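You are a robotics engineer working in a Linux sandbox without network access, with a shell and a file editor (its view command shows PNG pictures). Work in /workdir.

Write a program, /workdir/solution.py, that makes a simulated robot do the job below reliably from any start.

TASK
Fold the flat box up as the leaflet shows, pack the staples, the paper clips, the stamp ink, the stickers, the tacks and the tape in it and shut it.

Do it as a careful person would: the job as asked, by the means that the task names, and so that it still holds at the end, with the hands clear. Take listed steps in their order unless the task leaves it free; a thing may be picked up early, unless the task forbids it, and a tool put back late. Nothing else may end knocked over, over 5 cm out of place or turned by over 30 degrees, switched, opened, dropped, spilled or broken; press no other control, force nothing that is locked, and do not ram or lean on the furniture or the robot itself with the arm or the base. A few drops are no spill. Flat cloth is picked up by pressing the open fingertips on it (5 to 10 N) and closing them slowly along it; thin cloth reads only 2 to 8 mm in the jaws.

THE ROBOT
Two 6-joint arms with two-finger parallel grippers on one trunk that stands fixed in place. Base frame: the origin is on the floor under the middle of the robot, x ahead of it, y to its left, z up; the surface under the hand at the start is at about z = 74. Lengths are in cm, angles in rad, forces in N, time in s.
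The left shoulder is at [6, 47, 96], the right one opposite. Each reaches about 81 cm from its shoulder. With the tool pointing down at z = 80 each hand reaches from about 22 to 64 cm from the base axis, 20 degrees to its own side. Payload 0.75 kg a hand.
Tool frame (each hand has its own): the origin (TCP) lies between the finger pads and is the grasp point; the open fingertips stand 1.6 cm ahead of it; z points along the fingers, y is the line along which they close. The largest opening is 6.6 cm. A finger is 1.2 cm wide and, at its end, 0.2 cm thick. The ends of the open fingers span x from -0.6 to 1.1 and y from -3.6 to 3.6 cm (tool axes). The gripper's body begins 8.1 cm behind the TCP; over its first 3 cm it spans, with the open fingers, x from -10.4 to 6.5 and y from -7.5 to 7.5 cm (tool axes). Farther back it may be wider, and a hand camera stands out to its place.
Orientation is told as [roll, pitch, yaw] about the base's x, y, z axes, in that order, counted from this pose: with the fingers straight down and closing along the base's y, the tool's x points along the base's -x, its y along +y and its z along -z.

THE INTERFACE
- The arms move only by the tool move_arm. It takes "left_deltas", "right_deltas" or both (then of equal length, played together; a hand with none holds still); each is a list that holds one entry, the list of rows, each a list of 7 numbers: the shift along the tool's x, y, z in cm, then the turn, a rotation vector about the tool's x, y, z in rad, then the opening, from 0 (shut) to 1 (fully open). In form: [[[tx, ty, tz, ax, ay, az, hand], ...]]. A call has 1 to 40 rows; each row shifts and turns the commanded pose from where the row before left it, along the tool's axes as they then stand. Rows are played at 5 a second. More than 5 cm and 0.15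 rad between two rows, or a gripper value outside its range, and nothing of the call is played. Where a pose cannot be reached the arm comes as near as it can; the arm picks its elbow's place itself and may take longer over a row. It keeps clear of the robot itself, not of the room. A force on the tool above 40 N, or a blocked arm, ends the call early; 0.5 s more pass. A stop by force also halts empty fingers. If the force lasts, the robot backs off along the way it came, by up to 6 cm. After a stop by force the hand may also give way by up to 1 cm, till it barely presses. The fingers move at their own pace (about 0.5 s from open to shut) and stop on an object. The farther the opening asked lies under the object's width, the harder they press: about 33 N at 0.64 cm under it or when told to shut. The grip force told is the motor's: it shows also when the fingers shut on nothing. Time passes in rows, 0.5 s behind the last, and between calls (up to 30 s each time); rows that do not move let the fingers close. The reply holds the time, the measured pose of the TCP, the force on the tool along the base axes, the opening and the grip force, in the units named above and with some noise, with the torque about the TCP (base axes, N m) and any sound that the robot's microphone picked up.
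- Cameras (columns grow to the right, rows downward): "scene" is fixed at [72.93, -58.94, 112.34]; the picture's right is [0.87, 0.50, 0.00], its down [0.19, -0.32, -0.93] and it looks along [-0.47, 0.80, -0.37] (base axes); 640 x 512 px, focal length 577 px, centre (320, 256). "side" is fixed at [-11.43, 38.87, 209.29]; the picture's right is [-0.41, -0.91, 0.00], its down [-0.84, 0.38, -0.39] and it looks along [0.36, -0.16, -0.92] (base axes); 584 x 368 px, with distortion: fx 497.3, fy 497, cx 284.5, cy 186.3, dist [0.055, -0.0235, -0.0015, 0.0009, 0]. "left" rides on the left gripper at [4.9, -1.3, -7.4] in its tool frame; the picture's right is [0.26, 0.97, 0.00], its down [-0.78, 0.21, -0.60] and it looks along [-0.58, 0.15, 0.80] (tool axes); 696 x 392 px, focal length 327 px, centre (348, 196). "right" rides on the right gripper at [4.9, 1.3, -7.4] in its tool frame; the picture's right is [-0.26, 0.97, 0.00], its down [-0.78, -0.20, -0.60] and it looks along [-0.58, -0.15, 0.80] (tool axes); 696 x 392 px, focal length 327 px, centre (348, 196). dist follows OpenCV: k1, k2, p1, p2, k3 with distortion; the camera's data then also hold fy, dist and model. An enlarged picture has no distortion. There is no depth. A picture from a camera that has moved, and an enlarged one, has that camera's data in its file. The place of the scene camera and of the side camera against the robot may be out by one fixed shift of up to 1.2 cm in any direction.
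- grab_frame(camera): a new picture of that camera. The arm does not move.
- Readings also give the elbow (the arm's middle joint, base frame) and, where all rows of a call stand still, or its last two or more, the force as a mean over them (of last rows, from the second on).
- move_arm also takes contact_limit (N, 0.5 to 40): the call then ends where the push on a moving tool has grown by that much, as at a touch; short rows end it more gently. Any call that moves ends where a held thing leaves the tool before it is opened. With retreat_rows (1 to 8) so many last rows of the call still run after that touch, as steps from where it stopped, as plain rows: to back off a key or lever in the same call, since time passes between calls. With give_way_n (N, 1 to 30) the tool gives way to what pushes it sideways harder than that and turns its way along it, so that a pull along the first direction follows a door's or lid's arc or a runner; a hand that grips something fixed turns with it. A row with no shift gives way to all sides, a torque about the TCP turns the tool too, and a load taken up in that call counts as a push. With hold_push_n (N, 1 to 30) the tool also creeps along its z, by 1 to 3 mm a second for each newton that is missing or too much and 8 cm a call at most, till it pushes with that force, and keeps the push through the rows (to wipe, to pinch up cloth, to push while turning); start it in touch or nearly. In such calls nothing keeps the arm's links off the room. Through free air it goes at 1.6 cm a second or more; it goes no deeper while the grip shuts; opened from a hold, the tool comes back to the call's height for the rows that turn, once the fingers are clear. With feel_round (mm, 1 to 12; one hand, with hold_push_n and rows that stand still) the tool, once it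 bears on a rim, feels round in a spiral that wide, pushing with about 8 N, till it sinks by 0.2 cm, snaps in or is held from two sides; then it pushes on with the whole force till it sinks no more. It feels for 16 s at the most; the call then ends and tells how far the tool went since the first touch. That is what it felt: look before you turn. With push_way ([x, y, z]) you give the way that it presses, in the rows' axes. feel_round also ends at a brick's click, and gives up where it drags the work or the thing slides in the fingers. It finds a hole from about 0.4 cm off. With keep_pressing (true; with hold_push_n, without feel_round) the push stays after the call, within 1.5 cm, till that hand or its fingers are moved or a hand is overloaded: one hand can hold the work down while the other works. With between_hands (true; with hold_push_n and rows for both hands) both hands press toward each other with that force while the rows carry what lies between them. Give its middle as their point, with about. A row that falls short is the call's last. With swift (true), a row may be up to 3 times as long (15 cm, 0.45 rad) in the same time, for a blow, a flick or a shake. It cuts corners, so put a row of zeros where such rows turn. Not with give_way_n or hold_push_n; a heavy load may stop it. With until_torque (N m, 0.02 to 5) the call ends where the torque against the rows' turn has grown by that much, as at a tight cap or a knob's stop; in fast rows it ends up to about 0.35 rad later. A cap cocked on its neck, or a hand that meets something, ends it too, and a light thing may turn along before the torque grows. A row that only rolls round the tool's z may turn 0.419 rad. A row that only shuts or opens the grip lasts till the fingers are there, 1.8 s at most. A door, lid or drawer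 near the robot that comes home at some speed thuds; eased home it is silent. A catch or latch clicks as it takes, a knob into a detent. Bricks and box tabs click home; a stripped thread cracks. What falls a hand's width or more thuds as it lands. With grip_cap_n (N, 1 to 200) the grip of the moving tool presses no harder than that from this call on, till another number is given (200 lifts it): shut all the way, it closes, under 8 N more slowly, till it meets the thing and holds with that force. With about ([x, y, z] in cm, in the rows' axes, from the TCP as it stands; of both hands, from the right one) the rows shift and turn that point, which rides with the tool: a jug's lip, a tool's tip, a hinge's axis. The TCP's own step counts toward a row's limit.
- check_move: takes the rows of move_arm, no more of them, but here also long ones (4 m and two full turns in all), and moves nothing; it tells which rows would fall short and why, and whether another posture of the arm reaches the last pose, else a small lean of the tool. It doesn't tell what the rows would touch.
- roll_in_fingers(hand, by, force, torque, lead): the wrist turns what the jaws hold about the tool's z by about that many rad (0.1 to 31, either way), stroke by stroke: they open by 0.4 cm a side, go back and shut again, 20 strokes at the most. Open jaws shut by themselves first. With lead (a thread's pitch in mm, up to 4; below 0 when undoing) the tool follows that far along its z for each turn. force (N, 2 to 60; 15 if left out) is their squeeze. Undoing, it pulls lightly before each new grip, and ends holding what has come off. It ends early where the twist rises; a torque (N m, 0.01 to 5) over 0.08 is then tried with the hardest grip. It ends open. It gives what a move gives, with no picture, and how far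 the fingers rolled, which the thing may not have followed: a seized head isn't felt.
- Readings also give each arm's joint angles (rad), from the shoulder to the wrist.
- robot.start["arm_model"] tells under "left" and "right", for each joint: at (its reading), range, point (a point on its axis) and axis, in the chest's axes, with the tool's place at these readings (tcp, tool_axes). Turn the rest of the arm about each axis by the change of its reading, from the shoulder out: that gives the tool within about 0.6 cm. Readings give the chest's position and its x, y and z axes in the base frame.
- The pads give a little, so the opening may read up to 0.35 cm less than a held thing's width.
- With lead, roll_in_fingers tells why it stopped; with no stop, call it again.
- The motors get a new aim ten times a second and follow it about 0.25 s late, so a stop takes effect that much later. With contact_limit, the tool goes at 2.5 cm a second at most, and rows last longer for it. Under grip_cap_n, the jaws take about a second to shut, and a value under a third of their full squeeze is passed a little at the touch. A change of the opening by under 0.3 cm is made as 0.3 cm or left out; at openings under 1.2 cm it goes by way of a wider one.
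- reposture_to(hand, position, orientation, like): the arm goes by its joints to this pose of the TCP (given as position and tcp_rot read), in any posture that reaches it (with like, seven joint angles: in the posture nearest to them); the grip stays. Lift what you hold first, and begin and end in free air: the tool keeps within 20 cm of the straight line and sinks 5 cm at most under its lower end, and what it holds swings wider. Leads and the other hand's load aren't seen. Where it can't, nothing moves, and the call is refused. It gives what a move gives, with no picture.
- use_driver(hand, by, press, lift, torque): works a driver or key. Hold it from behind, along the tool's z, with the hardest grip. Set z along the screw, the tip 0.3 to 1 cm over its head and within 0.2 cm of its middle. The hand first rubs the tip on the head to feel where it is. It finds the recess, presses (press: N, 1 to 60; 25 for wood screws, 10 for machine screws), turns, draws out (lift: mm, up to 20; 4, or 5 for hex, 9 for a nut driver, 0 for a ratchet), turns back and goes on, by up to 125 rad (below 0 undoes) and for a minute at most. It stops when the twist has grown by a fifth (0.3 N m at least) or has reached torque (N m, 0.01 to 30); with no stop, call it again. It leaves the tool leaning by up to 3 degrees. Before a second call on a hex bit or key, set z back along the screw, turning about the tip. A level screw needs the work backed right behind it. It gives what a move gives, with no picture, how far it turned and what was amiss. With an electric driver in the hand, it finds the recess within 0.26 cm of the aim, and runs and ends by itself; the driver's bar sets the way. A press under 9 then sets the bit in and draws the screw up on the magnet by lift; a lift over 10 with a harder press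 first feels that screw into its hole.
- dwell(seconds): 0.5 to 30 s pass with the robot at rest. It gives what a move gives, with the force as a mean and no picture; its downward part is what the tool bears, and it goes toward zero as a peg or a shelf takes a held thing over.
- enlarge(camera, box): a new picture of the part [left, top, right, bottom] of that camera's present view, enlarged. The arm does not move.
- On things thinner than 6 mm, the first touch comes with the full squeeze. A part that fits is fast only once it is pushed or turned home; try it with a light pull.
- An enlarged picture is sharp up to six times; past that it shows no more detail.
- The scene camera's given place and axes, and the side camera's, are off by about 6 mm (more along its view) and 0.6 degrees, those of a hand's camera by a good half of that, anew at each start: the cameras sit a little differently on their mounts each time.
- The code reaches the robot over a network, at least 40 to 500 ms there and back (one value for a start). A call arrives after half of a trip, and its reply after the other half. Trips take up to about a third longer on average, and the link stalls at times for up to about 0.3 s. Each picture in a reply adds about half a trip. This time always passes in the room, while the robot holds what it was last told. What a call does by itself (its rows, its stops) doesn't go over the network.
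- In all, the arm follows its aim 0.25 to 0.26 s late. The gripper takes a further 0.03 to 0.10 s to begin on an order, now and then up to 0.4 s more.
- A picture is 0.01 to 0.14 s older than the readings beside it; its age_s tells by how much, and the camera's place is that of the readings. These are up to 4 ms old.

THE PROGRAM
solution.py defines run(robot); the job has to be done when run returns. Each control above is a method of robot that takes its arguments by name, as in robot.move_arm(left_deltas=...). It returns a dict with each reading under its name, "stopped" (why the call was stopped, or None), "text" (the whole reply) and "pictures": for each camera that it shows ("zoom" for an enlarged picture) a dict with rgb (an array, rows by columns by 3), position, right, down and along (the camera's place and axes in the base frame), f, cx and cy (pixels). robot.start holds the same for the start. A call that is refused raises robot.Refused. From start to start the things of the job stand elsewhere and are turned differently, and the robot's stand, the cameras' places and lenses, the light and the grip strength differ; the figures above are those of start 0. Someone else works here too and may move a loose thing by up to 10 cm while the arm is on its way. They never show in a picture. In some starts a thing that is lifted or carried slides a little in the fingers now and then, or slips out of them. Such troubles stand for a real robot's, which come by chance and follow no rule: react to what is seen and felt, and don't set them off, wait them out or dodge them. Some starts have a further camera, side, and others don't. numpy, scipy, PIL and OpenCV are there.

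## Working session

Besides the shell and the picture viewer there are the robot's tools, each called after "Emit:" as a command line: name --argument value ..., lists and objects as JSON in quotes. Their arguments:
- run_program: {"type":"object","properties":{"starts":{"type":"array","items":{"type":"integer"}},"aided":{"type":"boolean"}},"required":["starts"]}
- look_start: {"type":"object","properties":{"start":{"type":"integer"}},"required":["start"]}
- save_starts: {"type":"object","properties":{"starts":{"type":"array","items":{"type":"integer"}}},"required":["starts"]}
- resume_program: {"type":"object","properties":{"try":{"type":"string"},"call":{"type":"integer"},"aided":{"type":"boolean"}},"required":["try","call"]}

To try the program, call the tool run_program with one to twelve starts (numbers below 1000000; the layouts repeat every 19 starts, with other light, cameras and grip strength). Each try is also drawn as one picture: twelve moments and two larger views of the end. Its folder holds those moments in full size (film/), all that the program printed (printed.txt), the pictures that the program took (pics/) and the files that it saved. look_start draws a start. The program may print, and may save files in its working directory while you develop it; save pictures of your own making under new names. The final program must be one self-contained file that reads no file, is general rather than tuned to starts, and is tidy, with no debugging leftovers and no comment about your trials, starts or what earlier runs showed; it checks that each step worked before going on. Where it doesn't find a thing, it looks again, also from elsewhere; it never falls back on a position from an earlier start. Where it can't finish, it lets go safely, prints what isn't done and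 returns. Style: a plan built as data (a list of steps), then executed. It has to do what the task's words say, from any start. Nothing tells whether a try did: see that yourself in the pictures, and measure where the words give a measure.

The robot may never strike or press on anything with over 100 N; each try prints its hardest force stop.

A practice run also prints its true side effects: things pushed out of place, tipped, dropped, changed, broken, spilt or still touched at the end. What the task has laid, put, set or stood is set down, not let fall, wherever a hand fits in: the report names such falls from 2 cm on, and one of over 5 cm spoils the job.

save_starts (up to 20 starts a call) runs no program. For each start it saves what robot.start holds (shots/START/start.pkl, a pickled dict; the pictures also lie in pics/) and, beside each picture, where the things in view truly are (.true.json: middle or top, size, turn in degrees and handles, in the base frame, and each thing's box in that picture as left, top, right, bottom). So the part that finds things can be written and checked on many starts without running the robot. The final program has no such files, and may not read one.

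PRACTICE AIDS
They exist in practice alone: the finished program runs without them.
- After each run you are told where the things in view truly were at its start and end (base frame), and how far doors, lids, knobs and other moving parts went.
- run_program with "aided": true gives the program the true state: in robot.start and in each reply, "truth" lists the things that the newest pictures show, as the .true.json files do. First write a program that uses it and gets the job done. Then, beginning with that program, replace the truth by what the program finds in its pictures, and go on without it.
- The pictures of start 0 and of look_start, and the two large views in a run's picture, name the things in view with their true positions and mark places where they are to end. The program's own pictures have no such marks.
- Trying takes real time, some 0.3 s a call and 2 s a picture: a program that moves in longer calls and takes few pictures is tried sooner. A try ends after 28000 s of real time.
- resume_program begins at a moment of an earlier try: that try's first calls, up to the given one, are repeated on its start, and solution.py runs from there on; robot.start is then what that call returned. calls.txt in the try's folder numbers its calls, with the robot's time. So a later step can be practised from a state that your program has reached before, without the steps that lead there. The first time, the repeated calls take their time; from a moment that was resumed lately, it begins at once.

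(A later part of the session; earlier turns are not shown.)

```bash
cd /workdir && cat src/80_steps.py
```

```text
# ---------------------------------------------------------------- the steps

class Job:
    """The robot and all that is known of the things."""

    def __init__(self, robot):
        self.rig = Rig(robot)
        self.left, self.right, self.room = self.rig.left, self.rig.right, self.rig.room
        self.box, self.views, self.matches, self.goods = None, [], [], {}

    @property
    def above(self):
        return self.box.above if self.box else TABLE + 14

    def other(self, arm):
        return self.right if arm is self.left else self.left

    def let_go(self):
        """Opens the fingers and draws both hands out of the work; a thing that is still held is set down first."""
        for arm in (self.right, self.left):
            arm.push = Arm.push
            try:
                point, axes = forward(arm.side, arm.goal)
                if arm.carrying and arm.reading("opening") > 1.5:
                    with suppress(Trouble):
                        arm.move((np.r_[point[:2], TABLE + 2], axes), contact_limit=8)
                    point = arm.pose()[0]
                arm.carrying = False
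                if point[2] < self.above + 6:
                    arm.grip(max(arm.opening, min(arm.reading("opening") + 2, SPAN)), grip_cap_n=200)
                    arm.move(backed(forward(arm.side, arm.goal), 6))
                arm.park(self.above)
            except Trouble:
                arm.resync()


class Step:
    """Something to get done: what the hands need room for, how it is looked at, when it is done, and one try at it."""

    tries, tried, touched = 4, 0, False

    def needs(self, box):
        return []

    def look(self, job):
        pass


class FindBlank(Step):
    name, tries = "find the flat box", 3

    def done(self, job):
        return job.box is not None

    def attempt(self, job):
        job.views = [overlook(arm, *OVERLOOKS[arm.side][self.tried]) for arm in (job.left, job.right)]
        scene = View(job.rig.robot.grab_frame(camera="scene")["pictures"]["scene"])
        box, fit = max(map(spot_blank, [*job.views, scene]), key=lambda found: found[1])
        if fit < 0.3:
            raise Trouble("the flat box is not in view")
        job.room.leaflet = leaning_board(box.edges()[0][:, 0].max() - 1, box.origin[1] + 6, 0, 25)
        job.right.park()
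        matches = []
        for arm in (job.left, job.right):
            for q in lookouts(arm, box, 6):
                view = look_from(arm, q, box.above)
                rim = lock_on_blank(view, spot_blank(view, box)[0])
                job.views.append(view)
                if len(rim[0]) > 25:
                    matches.append((view, rim))
                    misfits = calibrate(job.rig, box, matches)
            arm.park()
        while len(matches) > 9 and misfits.max() > 1.3:
            del matches[int(misfits.argmax())]
            misfits = calibrate(job.rig, box, matches)
        log('misfits',misfits,[len(m[1][0]) for m in matches])
        if len(matches) < 7 or misfits.max() > 1.5 + 0.4 * self.tried:
            raise Trouble("the pictures of the flat box do not agree")
        job.box, job.matches = box, matches


class FindSurroundings(Step):
    name, tries = "find the leaflet and the tray", 3

    def done(self, job):
        return job.room.table is not None

    def attempt(self, job):
        box, room = job.box, job.room
        foot = room.leaflet[0] + [0, (0, -12, 12)[self.tried], 0]
        places = stations(job.left, [foot + [6, 0, 9]], (34, 42), box.above, list(product(range(-60, 61, 15), (-25, -10), (0,))))
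        places.sort(key=lambda q: forward("left", q)[0][1])
        job.views += [look_from(job.left, places[int(share * len(places))], box.above) for share in (0.05, 0.5, 0.95) if places]
        job.left.park()
        job.views.append(overlook(job.right, *OVERLOOKS["right"][1 + self.tried]))
        job.right.park()
        for view in job.views:
            view.point, view.axes = view.arm.camera(view.joints)
        room.tray, leaflet = find_tray(job.views), find_leaflet(box, job.views)
        if room.tray is None or (leaflet is None and self.tried < self.tries - 1):
            raise Trouble("the tray or the leaflet is not in view")
        room.leaflet = leaflet or room.leaflet
        corners = [room.tray[0] + room.tray[1][:, :2] @ (TRAY_HALF * signs) for signs in product((1, -1), repeat=2)]
        corners += [leaflet[0] + k * 20 * leaflet[1][:, 1] + 12 * X for k in (1, -1) if leaflet]
        room.widen_table([*corners, *box.edges()[0]])
        job.views = []


class FeelHeight(Step):
    """Pictures tell poorly how far the fingers are from the table: a few touches settle that."""

    name, tries = "feel how high the box lies", 2
    TOUCHES = (("right", 52, 5), ("right", 62, 40), ("left", 52, 40), ("left", 50, 0), ("left", 28, 0), ("left", 32, -40))

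    def done(self, job):
        return not job.matches

    def attempt(self, job):
        touches = []
        for side, far, lean in self.TOUCHES:
            arm = job.rig.arms[side]
            pose = touch_pose(arm, job.box, far, lean)
            if pose:
                job.other(arm).park()
                touches.append(touch(arm, job.box, pose))
        calibrate(job.rig, job.box, job.matches, touches)
        job.matches = []


class FeelTable(Step):
    """Beyond the lid's end there may be more room than between the bench and the leaflet."""

    name = "feel how far the table goes"

    def done(self, job):
        return self.touched

    def attempt(self, job):
        shoulder, beside = SHOULDER["left"], job.box.origin[1] + 54 - SHOULDER["left"][1]
        for ahead in (max(50 ** 2 - beside ** 2, 30 ** 2) ** 0.5, 24):
            point = np.array([shoulder[0] + ahead, shoulder[1] + beside, job.box.origin[2]])
            with suppress(Trouble):
                touch(job.left, job.box, by_tip(point, rot(Z, np.degrees(np.arctan2(beside, ahead))) @ DOWN))
                job.room.widen_table([point])


class Raise(Step):
    """Creases a flap and leaves it standing."""

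    tries = 9
    FLAPS = {  # A place on the crease, the way out, the width; the angle that is enough, and how far it is bent for that.
        "left side": ((-10.15, 0), (-1, 0), 5.35, 83, 154),
        "right side": ((10.15, 0), (1, 0), 5.35, 83, 154),
        "inner wall": ((0, -14.65), (0, -1), 5.15, 10, 40),
        "left lid wing": ((-9.7, 23), (-1, 0), 4.55, 87, 164),
        "right lid wing": ((9.7, 23), (1, 0), 4.55, 87, 164),
        "lid flap": ((0, 30.45), (0, 1), 4.5, 50, 106),
    }

    def __init__(self, flap):
        self.name, self.flap = f"raise the {flap}", flap
        *self.shape, self.enough, self.to = self.FLAPS[flap]

    def angle(self, box):
        return box.bend[self.flap] if box.bend[self.flap] > 12 else 0

    def needs(self, box):
        return [("left", [Flap(box, *self.shape, sense).key_poses(self.angle(box)) for sense in (1, -1)])]

    def look(self, job):
        inspect(job.left, job.box, [self.flap], [self.flap] * self.touched)

    def done(self, job):
        return job.box.bend[self.flap] >= self.enough

    def attempt(self, job):
        box, arm, angle = job.box, job.left, self.angle(job.box)
        flap = min((Flap(box, *self.shape, sense) for sense in (1, -1)), key=lambda flap: arm.effort(flap.key_poses(angle)))
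        hinge = flap.hinge.copy()
        box.loosen({self.flap: 0.8 * self.to + 5})
        flap.name,flap.hinge0=self.flap,hinge.copy() #dev
        arm.begin(flap.key_poses(angle), SPAN, box.above)
        if angle > self.enough - 12:
            self.to += 5
        reached = lever(arm, flap, angle, 0.4) if angle < 30 else fold(arm, flap, angle, 0.4, self.to)
        box.origin = box.at((flap.hinge - hinge) * [1, 1, 0])
        box.bend[self.flap] = max(rest_after(reached or 0), angle)


class TurnEar(Step):
    """An ear has to be nearly square to its side: one that overhangs the next wall jams it."""

    def __init__(self, hand, end):
        self.ear, self.side, self.signs = f"{hand} {end} ear", f"{hand} side", (HANDED[hand], -1 if end == "front" else 1)
        self.name = f"turn in the {self.ear}"

    def key_poses(self, box, sense):
        over, back = ear_paths(box, *self.signs, sense)
        return over[::3] + back[-1:]

    def needs(self, box):
        return [("left", [self.key_poses(box, sense) for sense in (1, -1)])]

    def look(self, job):
        inspect(job.left, job.box, [self.ear], [self.ear, self.side], 0.35 if self.done(job) else 0.13)

    def done(self, job):
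        return job.box.bend[self.ear] > 78 - 4 * max(self.tried - 1, 0)

    def attempt(self, job):
        box, arm = job.box, job.left
        over, back = ear_paths(box, *self.signs, min((1, -1), key=lambda sense: arm.effort(self.key_poses(box, sense))))
        wide = SPAN if box.bend[self.ear] < 30 else 4.5
        arm.begin(over, wide, box.above)
        pinch(arm, over[0], wide)
        box.loosen({self.ear: 115})
        arm.move(*over[1:], turn=0.147)
        arm.hold(4)
        arm.move(*back, turn=0.147)
        arm.grip(3.0)
        box.bend[self.ear] = 86


class RaiseFrontWall(Step):
    """The left hand holds the box down while the right one creases the front wall."""

    name = "raise the front wall"
    PANELS = ["front wall", "wall top", "inner wall"]

    @staticmethod
    def lifts(box):
        return [lift_path(box, u, sense) for u in (-7, -2, 3) for sense in (-1, 1)]

    def needs(self, box):
        return [("left", [[on_floor(box, 0, 3.5, -X)]]), ("right", [path[1::4] for path in self.lifts(box)])]

    def look(self, job):
        inspect(job.left, job.box, ["front wall"], self.PANELS * self.touched, 0.2)

    def done(self, job):
        return job.box.bend["front wall"] > 28

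    @staticmethod
    def hold_box(job):
        pose = on_floor(job.box, 0, 3.5, -X)
        job.left.begin([pose], SPAN, job.above)
        hold_down(job.left, pose, 20)
        job.left.push = Arm.push

    def attempt(self, job):
        box, right = job.box, job.right
        *path, back, off, away = roomiest(right, box, self.lifts(box))
        self.hold_box(job)
        right.begin(path, 0, box.above)
        right.move(path[0])
        right.settle()
        box.loosen({"front wall": 65, "wall top": 12})
        right.move(*path[1:3], step=1.5)
        say('under',right,box) #dev
        right.move(*path[3:6], step=1.5)
        say('half',right,box) #dev
        right.move(*path[6:], step=1.5)
        right.hold(2)
        say('up',right,box) #dev
        right.move(back, off, away)
        box.bend["front wall"] = 45
        right.park(box.above)


class CreaseWallTop(Step):
    """The inner wall hangs on two creases, and only the outer one gives by itself: the other one is bent between the fingers."""

    name = "crease the top of the front wall"
    PANELS = ["wall top", "inner wall"]

    @staticmethod
    def key_poses(box, sense):
        (hold,), over, _ = crease_paths(box, sense)
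        return [backed(hold, 7.5), hold, over[-1]]

    def needs(self, box):
        return [("left", [self.key_poses(box, sense) for sense in (1, -1)])]

    def look(self, job):
        inspect(job.left, job.box, ["front wall", "inner wall"], ["front wall", *self.PANELS] * self.touched, 0.2)

    def done(self, job):
        return self.touched and job.box.bend["wall top"] + job.box.bend["inner wall"] > 48

    def attempt(self, job):
        box, arm = job.box, job.left
        sense = min((1, -1), key=lambda k: arm.effort(self.key_poses(box, k)))
        (hold,), over, back = crease_paths(box, sense)
        job.rig.box=box #dev
        arm.begin(self.key_poses(box, sense), 3.0, box.above)
        arm.move(backed(hold[:2], 7.5), hold[:2])
        arm.settle()
        pinch(arm, hold, 3.0)
        box.loosen({"wall top": 80})
        say('hold',arm,box) #dev
        arm.insist(over)
        arm.hold(2)
        say('held',arm,box) #dev
        arm.move(*back)
        arm.grip(3.0)
        arm.move(backed(back[-1][:2], 7))
        say('off',arm,box) #dev
        box.bend.update({"front wall": 42, "wall top": 44, "inner wall": 20})


class RollInnerWall(RaiseFrontWall):
    """The left hand holds the box down while the right one rolls the inner wall over the ears; then the left one presses it shut."""

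    name = "roll the inner wall over the ears"

    def needs(self, box):
        return [("left", [[on_floor(box, 0, 3.5, -X)]]), ("right", [roll_path(box)[::5]]), ("left", [wipe_path(box)[1::4]])]

    def done(self, job):
        return job.rig.clicks > 0 and job.box.bend["front wall"] > 75

    def attempt(self, job):
        box, left, right = job.box, job.left, job.right
        roll = roll_path(box)
        job.rig.box=box #dev
        box.loosen(dict(zip(self.PANELS, (92, 95, 110))))
        self.hold_box(job)
        right.begin(roll, roll[0][2], box.above)
        right.move(roll[0])
        right.settle()
        right.insist(roll[1:], step=1.5)
        before = right.pose()[0]
        left.rise(TABLE + 10)
        say('over',right,box) #dev
        box.origin += (right.pose()[0] - before) * [1, 1, 0]
        wipe = wipe_path(box)
        left.begin(wipe, wipe[0][2], TABLE + 10)
        left.move(wipe[0])
        left.settle()
        left.move(*wipe[1:3], step=0.7)
        say('beside',left,box) #dev
        left.insist(wipe[3:4], step=0.4)
        right.move(backed(roll[-1], 8))
        left.insist([*wipe[4:], wipe[-1]], step=0.4)
        left.grip(0)
        box.origin += box.axes[:, 1] * ((left.pose()[0] - box.at(0, -8.35, 0)) @ box.axes[:, 1])
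        say('pinched',left,box) #dev
        right.park(box.above)
        for u, lean in SEATS:
            if job.rig.clicks < 2 and 0.5 < left.reading("opening") < 1.6:
                left.grip(1.5)
                seat_tabs(left, box, u, lean)
        left.grip(4)
        box.bend.update(zip(self.PANELS, (90, 85, 95) if job.rig.clicks else (50, 45, 55)))


class ClickTabs(Step):
    name = "click the inner wall's tabs home"

    def needs(self, box):
        return [("left", [[astride_front(box, u, -8.35, 0.8, 3, lean) for u, lean in SEATS[:3]]])]

    def look(self, job):
        if self.tried and not self.done(job):
            inspect(job.left, job.box, ["front wall"], ["front wall"])

    def done(self, job):
        return job.rig.clicks >= 2

    def attempt(self, job):
        box, arm, (u, lean) = job.box, job.left, SEATS[self.tried]
        arm.begin([astride_front(box, u, -8.35, 0.8, 0)], 3.5, box.above)
        seat_tabs(arm, box, u, lean)
        arm.grip(3.5)


class Pack(Step):
    """Sets one of the goods in the box; what the left hand cannot reach, the right one first brings nearer."""

    tries = 10
    hidden = None  # The thing as it stood when the hand, about to take it, could not make it out; if it is still there, it is taken.

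    def __init__(self, good):
        self.name, self.good = f"pack the {good}", good

    def needs(self, box):
        slot = box.at(*GOODS[self.good][2], CARD)
        return [("left", [from_above([grasp(slot, box.yaw + turn, 0, 5)], box.above) for turn in (0, 180)])]

    def spot(self, job, view):
        """Notes the goods that a picture shows; tells whether it is now sure where this step's own is."""
        seen = {name: spot_good(job.room, job.box, view, name) for name in GOODS}
        for name, good in seen.items():
            known = job.goods.get(name)
            if good and (good.sure or not known or np.linalg.norm(good.place - known.place) > 2.5):
                job.goods[name] = good
        log('[',seen[self.good] and f'{seen[self.good].fit:.2f}'+'S'*seen[self.good].sure,']',end=' ')
        if not seen[self.good]:
            job.goods.pop(self.good, None)
        return self.good in job.goods and job.goods[self.good].sure

    @staticmethod
    def look_at(job, place, earlier):
        """A picture of a place, as steeply from above as can be, and not from where an earlier one was taken."""
        arm = job.left if np.linalg.norm((place - SHOULDER["left"])[:2]) < 56 else job.right
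        job.other(arm).park(job.above)

        def cost(q):
            eye = arm.camera(q - arm.offset)[0]
            return 0.15 * np.abs(q - arm.goal).max() - 4 * unit(eye - place)[2] + sum(np.linalg.norm(eye - view.point) < 7 for view in earlier)

        return look_from(arm, min(stations(arm, [place], (22, 28, 34), job.above), key=cost, default=arm.goal), job.above)

    def look(self, job):
        if not self.touched:
            inspect(job.left, job.box, ["base"])
            if self.good in job.goods and job.goods[self.good].sure and not self.done(job):
                return
        tray, box, views = job.room.tray[0], job.box.origin, []
        around = [job.goods[self.good].place] if self.good in job.goods else []
        around += [tray, tray - 8 * X, tray + 8 * X, (box + tray) / 2, box, tray - 14 * Y, box + 16 * X, box - 14 * X, box + 20 * Y]
        while len(views) < 14 and (around or self.good in job.goods):
            views.append(self.look_at(job, job.goods[self.good].place if self.good in job.goods else around.pop(0), views))
            if self.spot(job, views[-1]):
                return
        raise Trouble(f"the {self.good} cannot be found")

    def done(self, job):
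        return job.goods[self.good].inside(job.box)

    def attempt(self, job):
        for _ in range(3):
            good, others = job.goods[self.good], [good for good in job.goods.values() if good.name != self.good]
            direct = packing(job.rig, job.box, good, others)
            arm = job.left if direct else job.right
            taking, putting, width = direct or handing(job.rig, job.box, good, others)
            above = (*backed((taking[0] + 2 * taking[1][:, 0], taking[1]), 5.5), SPAN)
            job.other(arm).park(job.above)
            arm.begin([above, taking], SPAN, job.above)
            arm.move(above)
            arm.settle()
            if not self.spot(job, arm.picture()):
                if not self.hidden or good.differs(self.hidden):
                    self.hidden = good
                    return
                job.goods[self.good] = good
            seen = job.goods[self.good]
            if not seen.differs(good):
                turn = rot(Z, seen.turned_from(good))
                taking = seen.place + turn @ (taking[0] - good.place), turn @ taking[1], taking[2]
                take(arm, taking, width)
                seen.move_with(taking, putting)
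                put(arm, putting, width, job.above if direct else TABLE + 8)
                return


class StandLid(Step):
    """The right hand holds the box while the left one lifts the lid by a wing and then carries it over from behind."""

    name, tries = "stand the back wall up with the lid", 3
    SCOOP = ((8, 0, 40), (18, 2, 40), (30, 4, 35), (46, 8, 25), (62, 12, 15), (78, 16, 10), (88, 22, 10), (90, 34, 10))

    @staticmethod
    def holds(box):
        return [[backed(pose, 7), pose] for pose in (on_side(box, -1, -3, 45, sense) for sense in (1, -1))]

    @staticmethod
    def lifts(box):
        return [[on_wing(box, 1, lift, sense) for lift in range(0, 71, 10)] for sense in (1, -1)]

    def scoops(self, box):
        paths = [[behind_lid(box, *state, sense) for state in self.SCOOP] for sense in (1, -1)]
        return [[(path[0][0] + box.axes @ [0, 3.5, 0.3], *path[0][1:]), *path] for path in paths]

    def needs(self, box):
        return [("right", self.holds(box)), ("left", [path[::2] for path in self.lifts(box)]), ("left", [path[::2] for path in self.scoops(box)])]

    def look(self, job):
        inspect(job.left, job.box, ["lid", "left side"], ["back wall", "lid"] * self.touched)

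    def done(self, job):
        return job.box.bend["back wall"] > 35

    def attempt(self, job):
        box, left, right = job.box, job.left, job.right
        hold, lift = right.easiest(self.holds(box)), left.easiest(self.lifts(box)) if box.bend["back wall"] < 15 else None
        box.loosen({"back wall": 70, "lid": 60})
        left.park(box.above)
        right.begin(hold, 3.5, TABLE + 14)
        right.move(*[(*pose[:2], 3.5) for pose in hold])
        if lift:
            left.begin([backed(lift[0], 5), *lift], 3.5, TABLE + 12)
            left.move((*backed(lift[0], 5)[:2], 3.5))
            pinch(left, lift[0], 3.5)
        pinch(right, hold[1], 3.5)
        if lift:
            left.move(*lift)
            left.hold(4)
            left.move(*lift[-2:2:-1])
            left.grip(3.5)
            left.move(backed(lift[3][:2], 6))
            say('lifted',left,box) #dev
        scoop = left.easiest(self.scoops(box))
        left.begin(scoop, 0, TABLE + 19)
        left.move(*scoop)
        left.hold(4)
        left.move(*scoop[-2:3:-1])
        left.shift(box.axes @ [0, 4, 4])
        box.bend.update({"back wall": 53, "lid": 14})
        right.grip(3.5)
        right.move(hold[0][:2])
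        right.park(TABLE + 14)


class ShutLid(Step):
    """The left hand brings the lid down while the right one tucks its flap in behind the front wall."""

    name = "shut the lid"
    OVER = ((40, 12), (45, 20), (55, 35), (70, 42), (85, 50), (90, 58), (90, 64))
    DOWN = ((70, (-7.0, 8.0)), (74, (-7.0, 6.9)), (78, (-7.4, 6.5)))  # The lid's angle, and where the flap is then held.

    def overs(self, box):
        paths = [[astride_lid(box, *state, sense) for state in self.OVER] for sense in (1, -1)]
        return [[(path[0][0] + box.axes @ [0, 9, 0], *path[0][1:]), *path, (path[-1][0] - 1.5 * box.axes[:, 1], *path[-1][1:])] for path in paths]

    @staticmethod
    def tucks(box):
        return [[from_front(box, place, sense) for place in ((-11, 5), (-9.1, 3.5), (-12.5, 10), (-6.9, 6.4))] for sense in (1, -1)]

    def needs(self, box):
        return [("left", [path[::2] for path in self.overs(box)]), ("right", self.tucks(box))]

    def look(self, job):
        inspect(job.left, job.box, ["front wall", "back wall"], ["back wall", "lid", "lid flap"] * self.touched, 0.13 + 0.15 * self.touched)

    def done(self, job):
        return job.box.bend["back wall"] > 78 and job.box.bend["back wall"] + job.box.bend["lid"] > 174

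    def attempt(self, job):
        box, left, right = job.box, job.left, job.right
        tucks, overs = self.tucks(box), self.overs(box)
        tuck, over = right.easiest(tucks), left.easiest(overs)
        front, back = 1 if tuck is tucks[0] else -1, 1 if over is overs[0] else -1
        job.rig.box=box #dev
        left.park(box.above)
        right.begin(tuck, 0, TABLE + 10)
        right.move(tuck[0])
        right.settle()
        right.move(tuck[1])
        left.begin(over, SPAN, box.above)
        left.move(over[0])
        left.settle()
        box.bend.update({"back wall": 50, "lid": 48})
        left.move(*over[1:])
        say('over',left,box) #dev
        right.move(from_front(box, (-13, 5.5), front))
        box.origin += box.axes[:, 1] * ((left.pose()[0] - over[-2][0]) @ box.axes[:, 1])
        left.insist([astride_lid(box, 90, 66, back)] * 2)
        right.move(*[from_front(box, place, front) for place in ((-13, 10.5), on_flap(66, 35))])
        right.settle()
        say('ready',right,box) #dev
        right.move(*[from_front(box, on_flap(66, bend), front) for bend in (60, 75, 90)], step=0.5)
        right.insist([from_front(box, on_flap(66, bend), front) for bend in (100, 108)], step=0.5)
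        for lid, place in self.DOWN:
            left.insist([astride_lid(box, 90, lid, back)], step=0.3)
            right.insist([from_front(box, place, front)], step=0.5)
        left.insist([astride_lid(box, 90, 82, back)] * 2, step=0.3)
        right.move(from_front(box, (-12, 9), front))
        left.insist([astride_lid(box, 90, lid, back) for lid in (88, 93, 95, 95)], step=0.3)
        left.hold(3)
        say('home',left,box) #dev
        left.move(astride_lid(box, 90, 70, back), *over[-3::-1])
        right.park(TABLE + 12)
        left.hold(3)
        say('off',left,box) #dev
```

```bash
cd /workdir && cat src/40_blank.py src/90_run.py dev.py
```

```text
# ---------------------------------------------------------------- the box

# The box's own axes: x across it (to its right side), y from the front wall to the lid, z up,
# from the middle of its underside. Each panel: its parent, a point and the way of its crease, its outline.
CARD = 0.3


def mirrored(half):
    return half + [(-x, y) for x, y in half[::-1]]


PANELS = {
    "base": (None, None, None, mirrored([(10.15, -8.65), (10.15, 8.65)])),
    "front wall": ("base", (0, -8.65), (-1, 0), mirrored([(10.3, -14.05), (10.3, -8.65)])),
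    "wall top": ("front wall", (0, -14.05), (-1, 0), mirrored([(9.9, -14.65), (9.9, -14.05)])),
    "inner wall": ("wall top", (0, -14.65), (-1, 0),
                   mirrored([(3.8, -19.8), (4.0, -20.1), (7.2, -20.1), (7.4, -19.8), (9.6, -19.8), (9.9, -14.65)])),
    "back wall": ("base", (0, 8.65), (1, 0), mirrored([(10.2, 8.65), (10.2, 14.05)])),
    "lid": ("back wall", (0, 14.05), (1, 0), mirrored([(9.8, 14.05), (9.8, 30.45)])),
    "lid flap": ("lid", (0, 30.45), (1, 0), mirrored([(9.25, 30.45), (8.1, 34.95)])),
}
SIDE = [(10.15, -8.4), (15.5, -8.4), (15.5, 8.4), (10.15, 8.4)]
EAR = [(10.45, 8.4), (15.3, 8.4), (15.3, 12.4), (14.35, 14.36), (10.45, 14.36)]
WING = [(9.8, 14.7), (10.6, 14.9), (11.6, 15.5), (12.5, 16.5), (13.5, 18), (14.25, 19.65), (14.25, 28), (9.8, 29.75)]
for hand, s in HANDED.items():
    PANELS[f"{hand} side"] = ("base", (s * 10.15, 0), (0, -s), [(s * x, y) for x, y in SIDE][::s])
    PANELS[f"{hand} lid wing"] = ("lid", (s * 9.7, 0), (0, -s), [(s * x, y) for x, y in WING][::s])
    for end, t in (("front", -1), ("back", 1)):
        PANELS[f"{hand} {end} ear"] = (f"{hand} side", (0, t * 8.25), (t, 0), [(s * x, t * y) for x, y in EAR][::s * t])
CREASES = list(PANELS)[1:]


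def trace(corners, step=0.7):
    """Points round a panel, corners included, and the way that its edge runs at each."""
    points, ways = [], []
    for a, b in zip(corners, np.roll(corners, -1, 0)):
        count = int(np.linalg.norm(b - a) / step) + 1
        points += [a + share * (b - a) for share in np.arange(count) / count]
        ways += [unit(b - a)] * count
    return np.array(points), np.array(ways)


TRACES = [trace(np.c_[panel[3], np.zeros(len(panel[3]))]) for panel in PANELS.values()]
EDGE, EDGE_WAY = (np.concatenate(part) for part in zip(*TRACES))
OWNER = np.concatenate([[index] * len(points) for index, (points, _) in enumerate(TRACES)])
CUTS = np.flatnonzero(np.diff(OWNER)) + 1


class Box:
    """Where the box stands and how far each crease is bent."""

    views = ()  # The pictures that have shown it so, since it was last touched.
    creased = {}  # For each crease that has been worked on, the greatest angle at which it may now rest.

    def __init__(self, x, y, z, yaw, bends=(0.0,) * len(CREASES)):
        self.origin, self.yaw, self.bend = np.array([x, y, z], float), yaw, dict(zip(CREASES, bends))

    @property
    def axes(self):
        return rot(Z, self.yaw)

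    @property
    def state(self):
        return np.array([*self.origin[:2], self.yaw, *self.bend.values()])

    def in_state(self, state):
        return Box(*state[:2], self.origin[2], state[2], state[3:])

    def take_state(self, state):
        self.origin[:2], self.yaw, self.bend = state[:2], state[2], dict(zip(CREASES, state[3:]))

    def loosen(self, greatest):
        self.creased = {**self.creased, **greatest}

    def bounds(self):
        """The least and the greatest state: an ear can be turned outwards by raising its side, other creases stay flat till worked."""
        ears = [name.endswith("ear") and PANELS[name][0] in self.creased for name in CREASES]
        most = [self.creased.get(name, 8 * ear) for name, ear in zip(CREASES, ears)]
        return np.r_[[-np.inf] * 3, -60 * np.array(ears)], np.r_[[np.inf] * 3, most]

    def at(self, *point):
        return self.origin + np.squeeze(np.array(point, float)) @ self.axes.T

    def place(self, pose):
        """A pose in the box's axes, told in the robot's."""
        return (self.at(pose[0]), self.axes @ pose[1], *pose[2:])

    def edges(self):
        """The points round all panels as they now stand, the ways of their edges, and their panels' normals."""
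        frames = {"base": (self.axes, self.origin + Z * CARD / 2)}
        for name, angle in self.bend.items():
            parent, point, way, _ = PANELS[name]
            (axes, origin), point, turn = frames[parent], np.array([*point, 0]), spin(np.radians(angle) * np.array([*way, 0]))
            frames[name] = axes @ turn, origin + axes @ (point - turn @ point)
        axes, origins = (np.array(part)[OWNER] for part in zip(*frames.values()))
        return np.einsum("nij,nj->ni", axes, EDGE) + origins, np.einsum("nij,nj->ni", axes, EDGE_WAY), axes[:, :, 2]

    def panels(self):
        return np.split(self.edges()[0], CUTS)

    def slopes(self):
        """How the points round the panels move with each number of the state."""
        points = self.edges()[0]
        return np.stack([self.in_state(self.state + step).edges()[0] - points for step in np.eye(len(self.state)) * 0.01], 1) * 100

    @property
    def above(self):
        """A height at which the hand passes over the box."""
        return max(self.edges()[0][:, 2].max() + 4.5, self.origin[2] + 9)


# ---------------------------------------------------------------- the plan

def make_plan():
    return [
        FindBlank(),
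        FindSurroundings(),
        FeelHeight(),
        FeelTable(),
        Raise("right side"),
        Raise("left side"),
        TurnEar("left", "front"),
        TurnEar("left", "back"),
        TurnEar("right", "back"),
        TurnEar("right", "front"),
        Raise("inner wall"),
        RaiseFrontWall(),
        CreaseWallTop(),
        RollInnerWall(),
        ClickTabs(),
        Raise("left lid wing"),
        Raise("right lid wing"),
        Raise("lid flap"),
        *[Pack(good) for good in GOODS],
        Raise("left lid wing"),
        Raise("right lid wing"),
        StandLid(),
        ShutLid(),
    ]


def carry_out(job, steps):
    """Tries the first of the steps until it is seen to be done; tells what stands in its way, or None."""
    step, slides, margin, trouble = steps[0], 0, 0.8, "it did not come about"
    while True:
        try:
            step.look(job)
            report(job,step) #dev
            if step.done(job):
                return None
            if step.tried >= step.tries:
                return trouble
            move = slides < 3 and step.needs(job.box) and better_place(job.rig, job.box, steps, margin)
            if job.box:
                job.box.views = ()
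            if move:
                slides += 1
                job.right.park(job.above)
                slide(job.left, job.box, move)
                continue
            step.touched = True
            step.attempt(job)
        except (Trouble, job.rig.robot.Refused) as error:
            trouble, margin = str(error), margin + 1
            log('\n  !! TROUBLE',trouble) #dev
            job.let_go()
            if job.box:
                job.box.views = ()
            if step.tried >= step.tries:
                return trouble
        step.tried, slides = step.tried + 1, 0


def run(robot):
    job, plan = Job(robot), make_plan()
    for index, step in enumerate(plan):
        trouble = carry_out(job, plan[index:])
        if trouble:
            print(f"Could not {step.name}: {trouble}. Not done: {'; '.join(later.name for later in plan[index:])}.")
            break
    else:
        print("The box is folded, packed and shut.")
    job.let_go()
# ---- dev helpers
import types, pickle, time, copy, glob as _glob, traceback
np.set_printoptions(precision=2,suppress=True,linewidth=220)
def log(*a,**k):
    with open('log.txt','a') as f: print(*a,file=f,**k)
VERBOSE=False; TRUTH={}; LAST={}; KEEP={}
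SHORT={'front wall':'FW','wall top':'WT','inner wall':'IW','back wall':'BW','lid':'LID','lid flap':'FLAP','left side':'LS','right side':'RS','left front ear':'LFE','right front ear':'RFE','left back ear':'LBE','right back ear':'RBE','left lid wing':'LW','right lid wing':'RW'}
def truth(r):
    T={t['name']:t for t in r.get('truth') or []}; TRUTH.update(T); return T
def true_state(r):
    T=truth(r); t=TRUTH.get('flat box')
    if not t: return None
    yaw=t['yaw']; ps=[(t2['pivot'],PANELS[n[9:]][1]) for n,t2 in T.items() if n[9:] in ('front wall','back wall','left side','right side')]
    if ps and abs(t['tilt'])<2 and 'flat box' in T:
        yaw+=np.clip(np.mean([(np.degrees(np.arctan2(*(np.array(P[:2])-t['centre'][:2])[::-1])-np.arctan2(p[1],p[0]))-yaw+180)%360-180 for P,p in ps]),-0.5,0.5)
    return np.array([*t['centre'][:2],74.]),yaw
def to_mine(p):
    K=KEEP['T']; return K[0]+K[1]@(np.r_[p[:2],74]-K[2])
def say(tag,arm,box=None):
    r=arm.rig.last; T=truth(r); p,R=arm.pose(); tip=p+R@[TIP_X,0,TIP_Z]
    if box is not None: tip=box.axes.T@(tip-box.origin)
    b=T.get('flat box')
    db=b and box.axes.T@(to_mine(b['centre'])-box.origin)
    log(f"\n   {tag} {tip[1]:.1f},{tip[2]:.1f} F={arm.reading('contact_force')[1]:.0f},{arm.reading('contact_force')[2]:.0f} o={arm.reading('opening'):.1f}",
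        f"db={db[0]:.1f},{db[1]:.1f},{b['tilt']:.0f}" if b and (np.abs(db[:2]).max()>0.35 or b['tilt']>2) else '',' '.join(f"{SHORT[n[9:]]}={t['now']:.0f}" for n,t in T.items() if 'now' in t and abs(t['now']-LAST.get(n,0))>2.9),end=' ')
    for n,t in T.items():
        if 'now' in t and abs(t['now']-LAST.get(n,0))>2.9: LAST[n]=t['now']
def tell(tag,arm,flap):
    E=[flap.finger(arm,w) for w in (1,-1)]; T=truth(arm.rig.last); t=T.get('flat box '+flap.name); b=T.get('flat box'); h=''
    if b: h=f" h={(to_mine(b['centre'])+flap.box.axes@flap.hinge0-flap.box.at(flap.hinge))@flap.box.axes@flap.out:.1f}"
    return f"| {tag} o={arm.reading('opening'):.1f} F={arm.reading('contact_force')[2]:.0f} a={t and round(t['now'])}{h}"+(' STOP' if arm.adrift else '')
def report(job,step):
    D=job.rig.robot; box=job.box; s=f"\n#{D.n} {' '.join(step.name.replace('the ','').replace('turn in ','').replace('raise ','').split()[:3])}/{step.tried}"
    ts=true_state(job.rig.last)
    if box:
        s+=f" {box.origin[0]:.1f},{box.origin[1]:.1f},{box.yaw:.0f}"
        if ts:
            if 'T' not in KEEP or isinstance(step,FeelHeight) and step.tried: KEEP['T']=(box.origin.copy(),rot(Z,box.yaw-ts[1]),ts[0],box.yaw-ts[1]); s+=f' gauge {box.origin-ts[0]} {box.yaw-ts[1]:.1f}'
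            e=box.origin-to_mine(ts[0]); s+=f" err={e[0]:.1f},{e[1]:.1f},{box.yaw-ts[1]-KEEP['T'][3]:.1f}" if np.abs(e[:2]).max()>0.25 or abs(box.yaw-ts[1]-KEEP['T'][3])>1.2 else ''
        own=[getattr(step,k,None) for k in ('flap','ear')]+(['front wall','wall top','inner wall'] if isinstance(step,(RaiseFrontWall,CreaseWallTop)) else ['back wall','lid'] if isinstance(step,(StandLid,ShutLid)) else [])
        now=truth(job.rig.last)
        for n,a in box.bend.items():
            t=now.get('flat box '+n)
            if n in own or (t and abs(t['now']-a)>9 and n not in ('wall top','inner wall')): s+=f" {SHORT[n]}={a:.0f}"+(f"({t['now']:.0f})" if t else '')
        if isinstance(step,Pack) and step.good in job.goods:
            g=job.goods[step.good]; t=now.get(step.good); s+=f" good={np.round(g.place,1)} {g.yaw%180:.0f} {g.size if tuple(g.size)!=GOODS[g.name][0] else ''}"
            if t: s+=f" e={np.round(g.place-to_mine(t['centre']),1)[:2]} {(g.yaw-t['yaw']+90)%180-90:.0f}"
        if isinstance(step,FindSurroundings) and job.room.tray:
            f,A=job.room.leaflet; s+=f" leaflet {np.round(f[:2],1)} yaw {np.degrees(np.arctan2(-A[0,1],A[1,1])):.1f} lean {np.degrees(np.arcsin(-A[2,0])):.0f}"
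            for n in ('flat box leaflet','grey goods tray'):
                if n in TRUTH: s+=f" true {np.round(to_mine(TRUTH[n]['centre'])[:2]-(9.65*rot(Z,TRUTH[n]['yaw']+90)[:2,0] if 'leaf' in n else 0),1)} {TRUTH[n]['yaw']}"
    log(s,end=' ')
    if open('log.txt').read().count('TROUBLE')>7 or job.rig.last['t']>3300: log('ABORT'); raise SystemExit
class Dev:
    """Counts calls."""
    def __init__(s,robot,n=0): s.__dict__.update(r=robot,n=n,states={})
    def __getattr__(s,k):
        f=getattr(s.r,k)
        if k in ('start','Refused'): return f
        def g(**a):
            s.n+=1
            r=f(**a); truth(r)
            for l in r.get('text','').split('\n'):
                if any(w in l.lower() for w in ('heard','out of reach','stopped')): log(f'<<#{s.n} {l.replace("approached as far as the arm can","").split("; the comm")[0].split("(the readings")[0][:130]}>>',end=' ')
            return r
        return g
def snapshot(job,plan,index):
    rig=job.rig; D,last,lens=rig.robot,rig.last,[a.lens for a in (job.left,job.right)]
    if job.views or job.matches: return
    rig.robot=rig.last=None
    for a in (job.left,job.right):
        for k in ('colour','light','warmth','card'): a.lens.__dict__.pop(k,None)
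    views=job.box.views if job.box else ()
    if job.box: job.box.views=()
    D.states[D.n]=_dump((job,plan,index,KEEP,TRUTH)); rig.robot,rig.last=D,last
    if job.box: job.box.views=views
    pickle.dump(D.states,open('states.pkl','wb'))
import io
class _P(pickle.Pickler):
    def persistent_id(s,o): return o.__name__ if isinstance(o,type) and globals().get(o.__name__) is o and o.__module__==Job.__module__ else None
class _U(pickle.Unpickler):
    def persistent_load(s,n): return globals().get(n,Step)
def _dump(o): f=io.BytesIO(); _P(f).dump(o); return f.getvalue()
def load_job(tr,n=None):
    S=pickle.load(open(_glob.glob(f'/workdir/runs/{tr}/states.pkl')[0],'rb')); n=min(S) if n is None else max(k for k in S if k<=n)
    return _U(io.BytesIO(S[n])).load()
def zoom(rig,P,half,cam='scene'):
    v=KEEP.get(cam) or View(rig.robot.grab_frame(camera=cam)['pictures'][cam]); u=v.project(np.array(P,float)); W,H=v.size
    w=half*v.focal/((np.array(P)-v.point)@v.axes[:,2]); h=w*H/W; u=np.clip(u,[w,h],[W-w,H-h])
    rig.robot.enlarge(camera=cam,box=[int(max(0,u[0]-w)),int(max(0,u[1]-h)),int(min(W,u[0]+w)),int(min(H,u[1]+h))])
def dev_run(robot,resume=None,until=None,at=None):
    if resume:
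        job,old,first,K,T=load_job(*resume); KEEP.update(K); TRUTH.update(T); job.rig.robot,job.rig.last=Dev(robot,resume[1]),robot.start
        if isinstance(job.room.table,np.ndarray): job.room.table=types.SimpleNamespace(equations=job.room.table)
        plan=make_plan(); job.__dict__.setdefault('matches',[])
        if not isinstance(job.box.creased,dict): job.box.creased={n:92 if n in ("front wall","back wall") else 125 for n in job.box.creased}
        for o in old:
            if type(o) is Step: o.name='raise the front wall'
        first=[i for i,p in enumerate(plan) if p.name==old[first].name][[i for i,p in enumerate(old) if p.name==old[first].name].index(first)]
        if at: first=[p.name for p in plan].index(at)
    else: job,plan,first=Job(Dev(robot)),make_plan(),0; truth(robot.start)
    try:
        for index,step in list(enumerate(plan))[first:]:
            snapshot(job,plan,index); log(f' @{job.rig.robot.n}',end=' ')
            if until and until(step): return job
            trouble=carry_out(job,plan[index:])
            if trouble: log('\nFAILED',step.name,trouble); break
        else: log('\nALL DONE')
        job.let_go()
    except SystemExit: pass
    except Exception: log(traceback.format_exc())
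    log('t',job.rig.last['t']); return job
```

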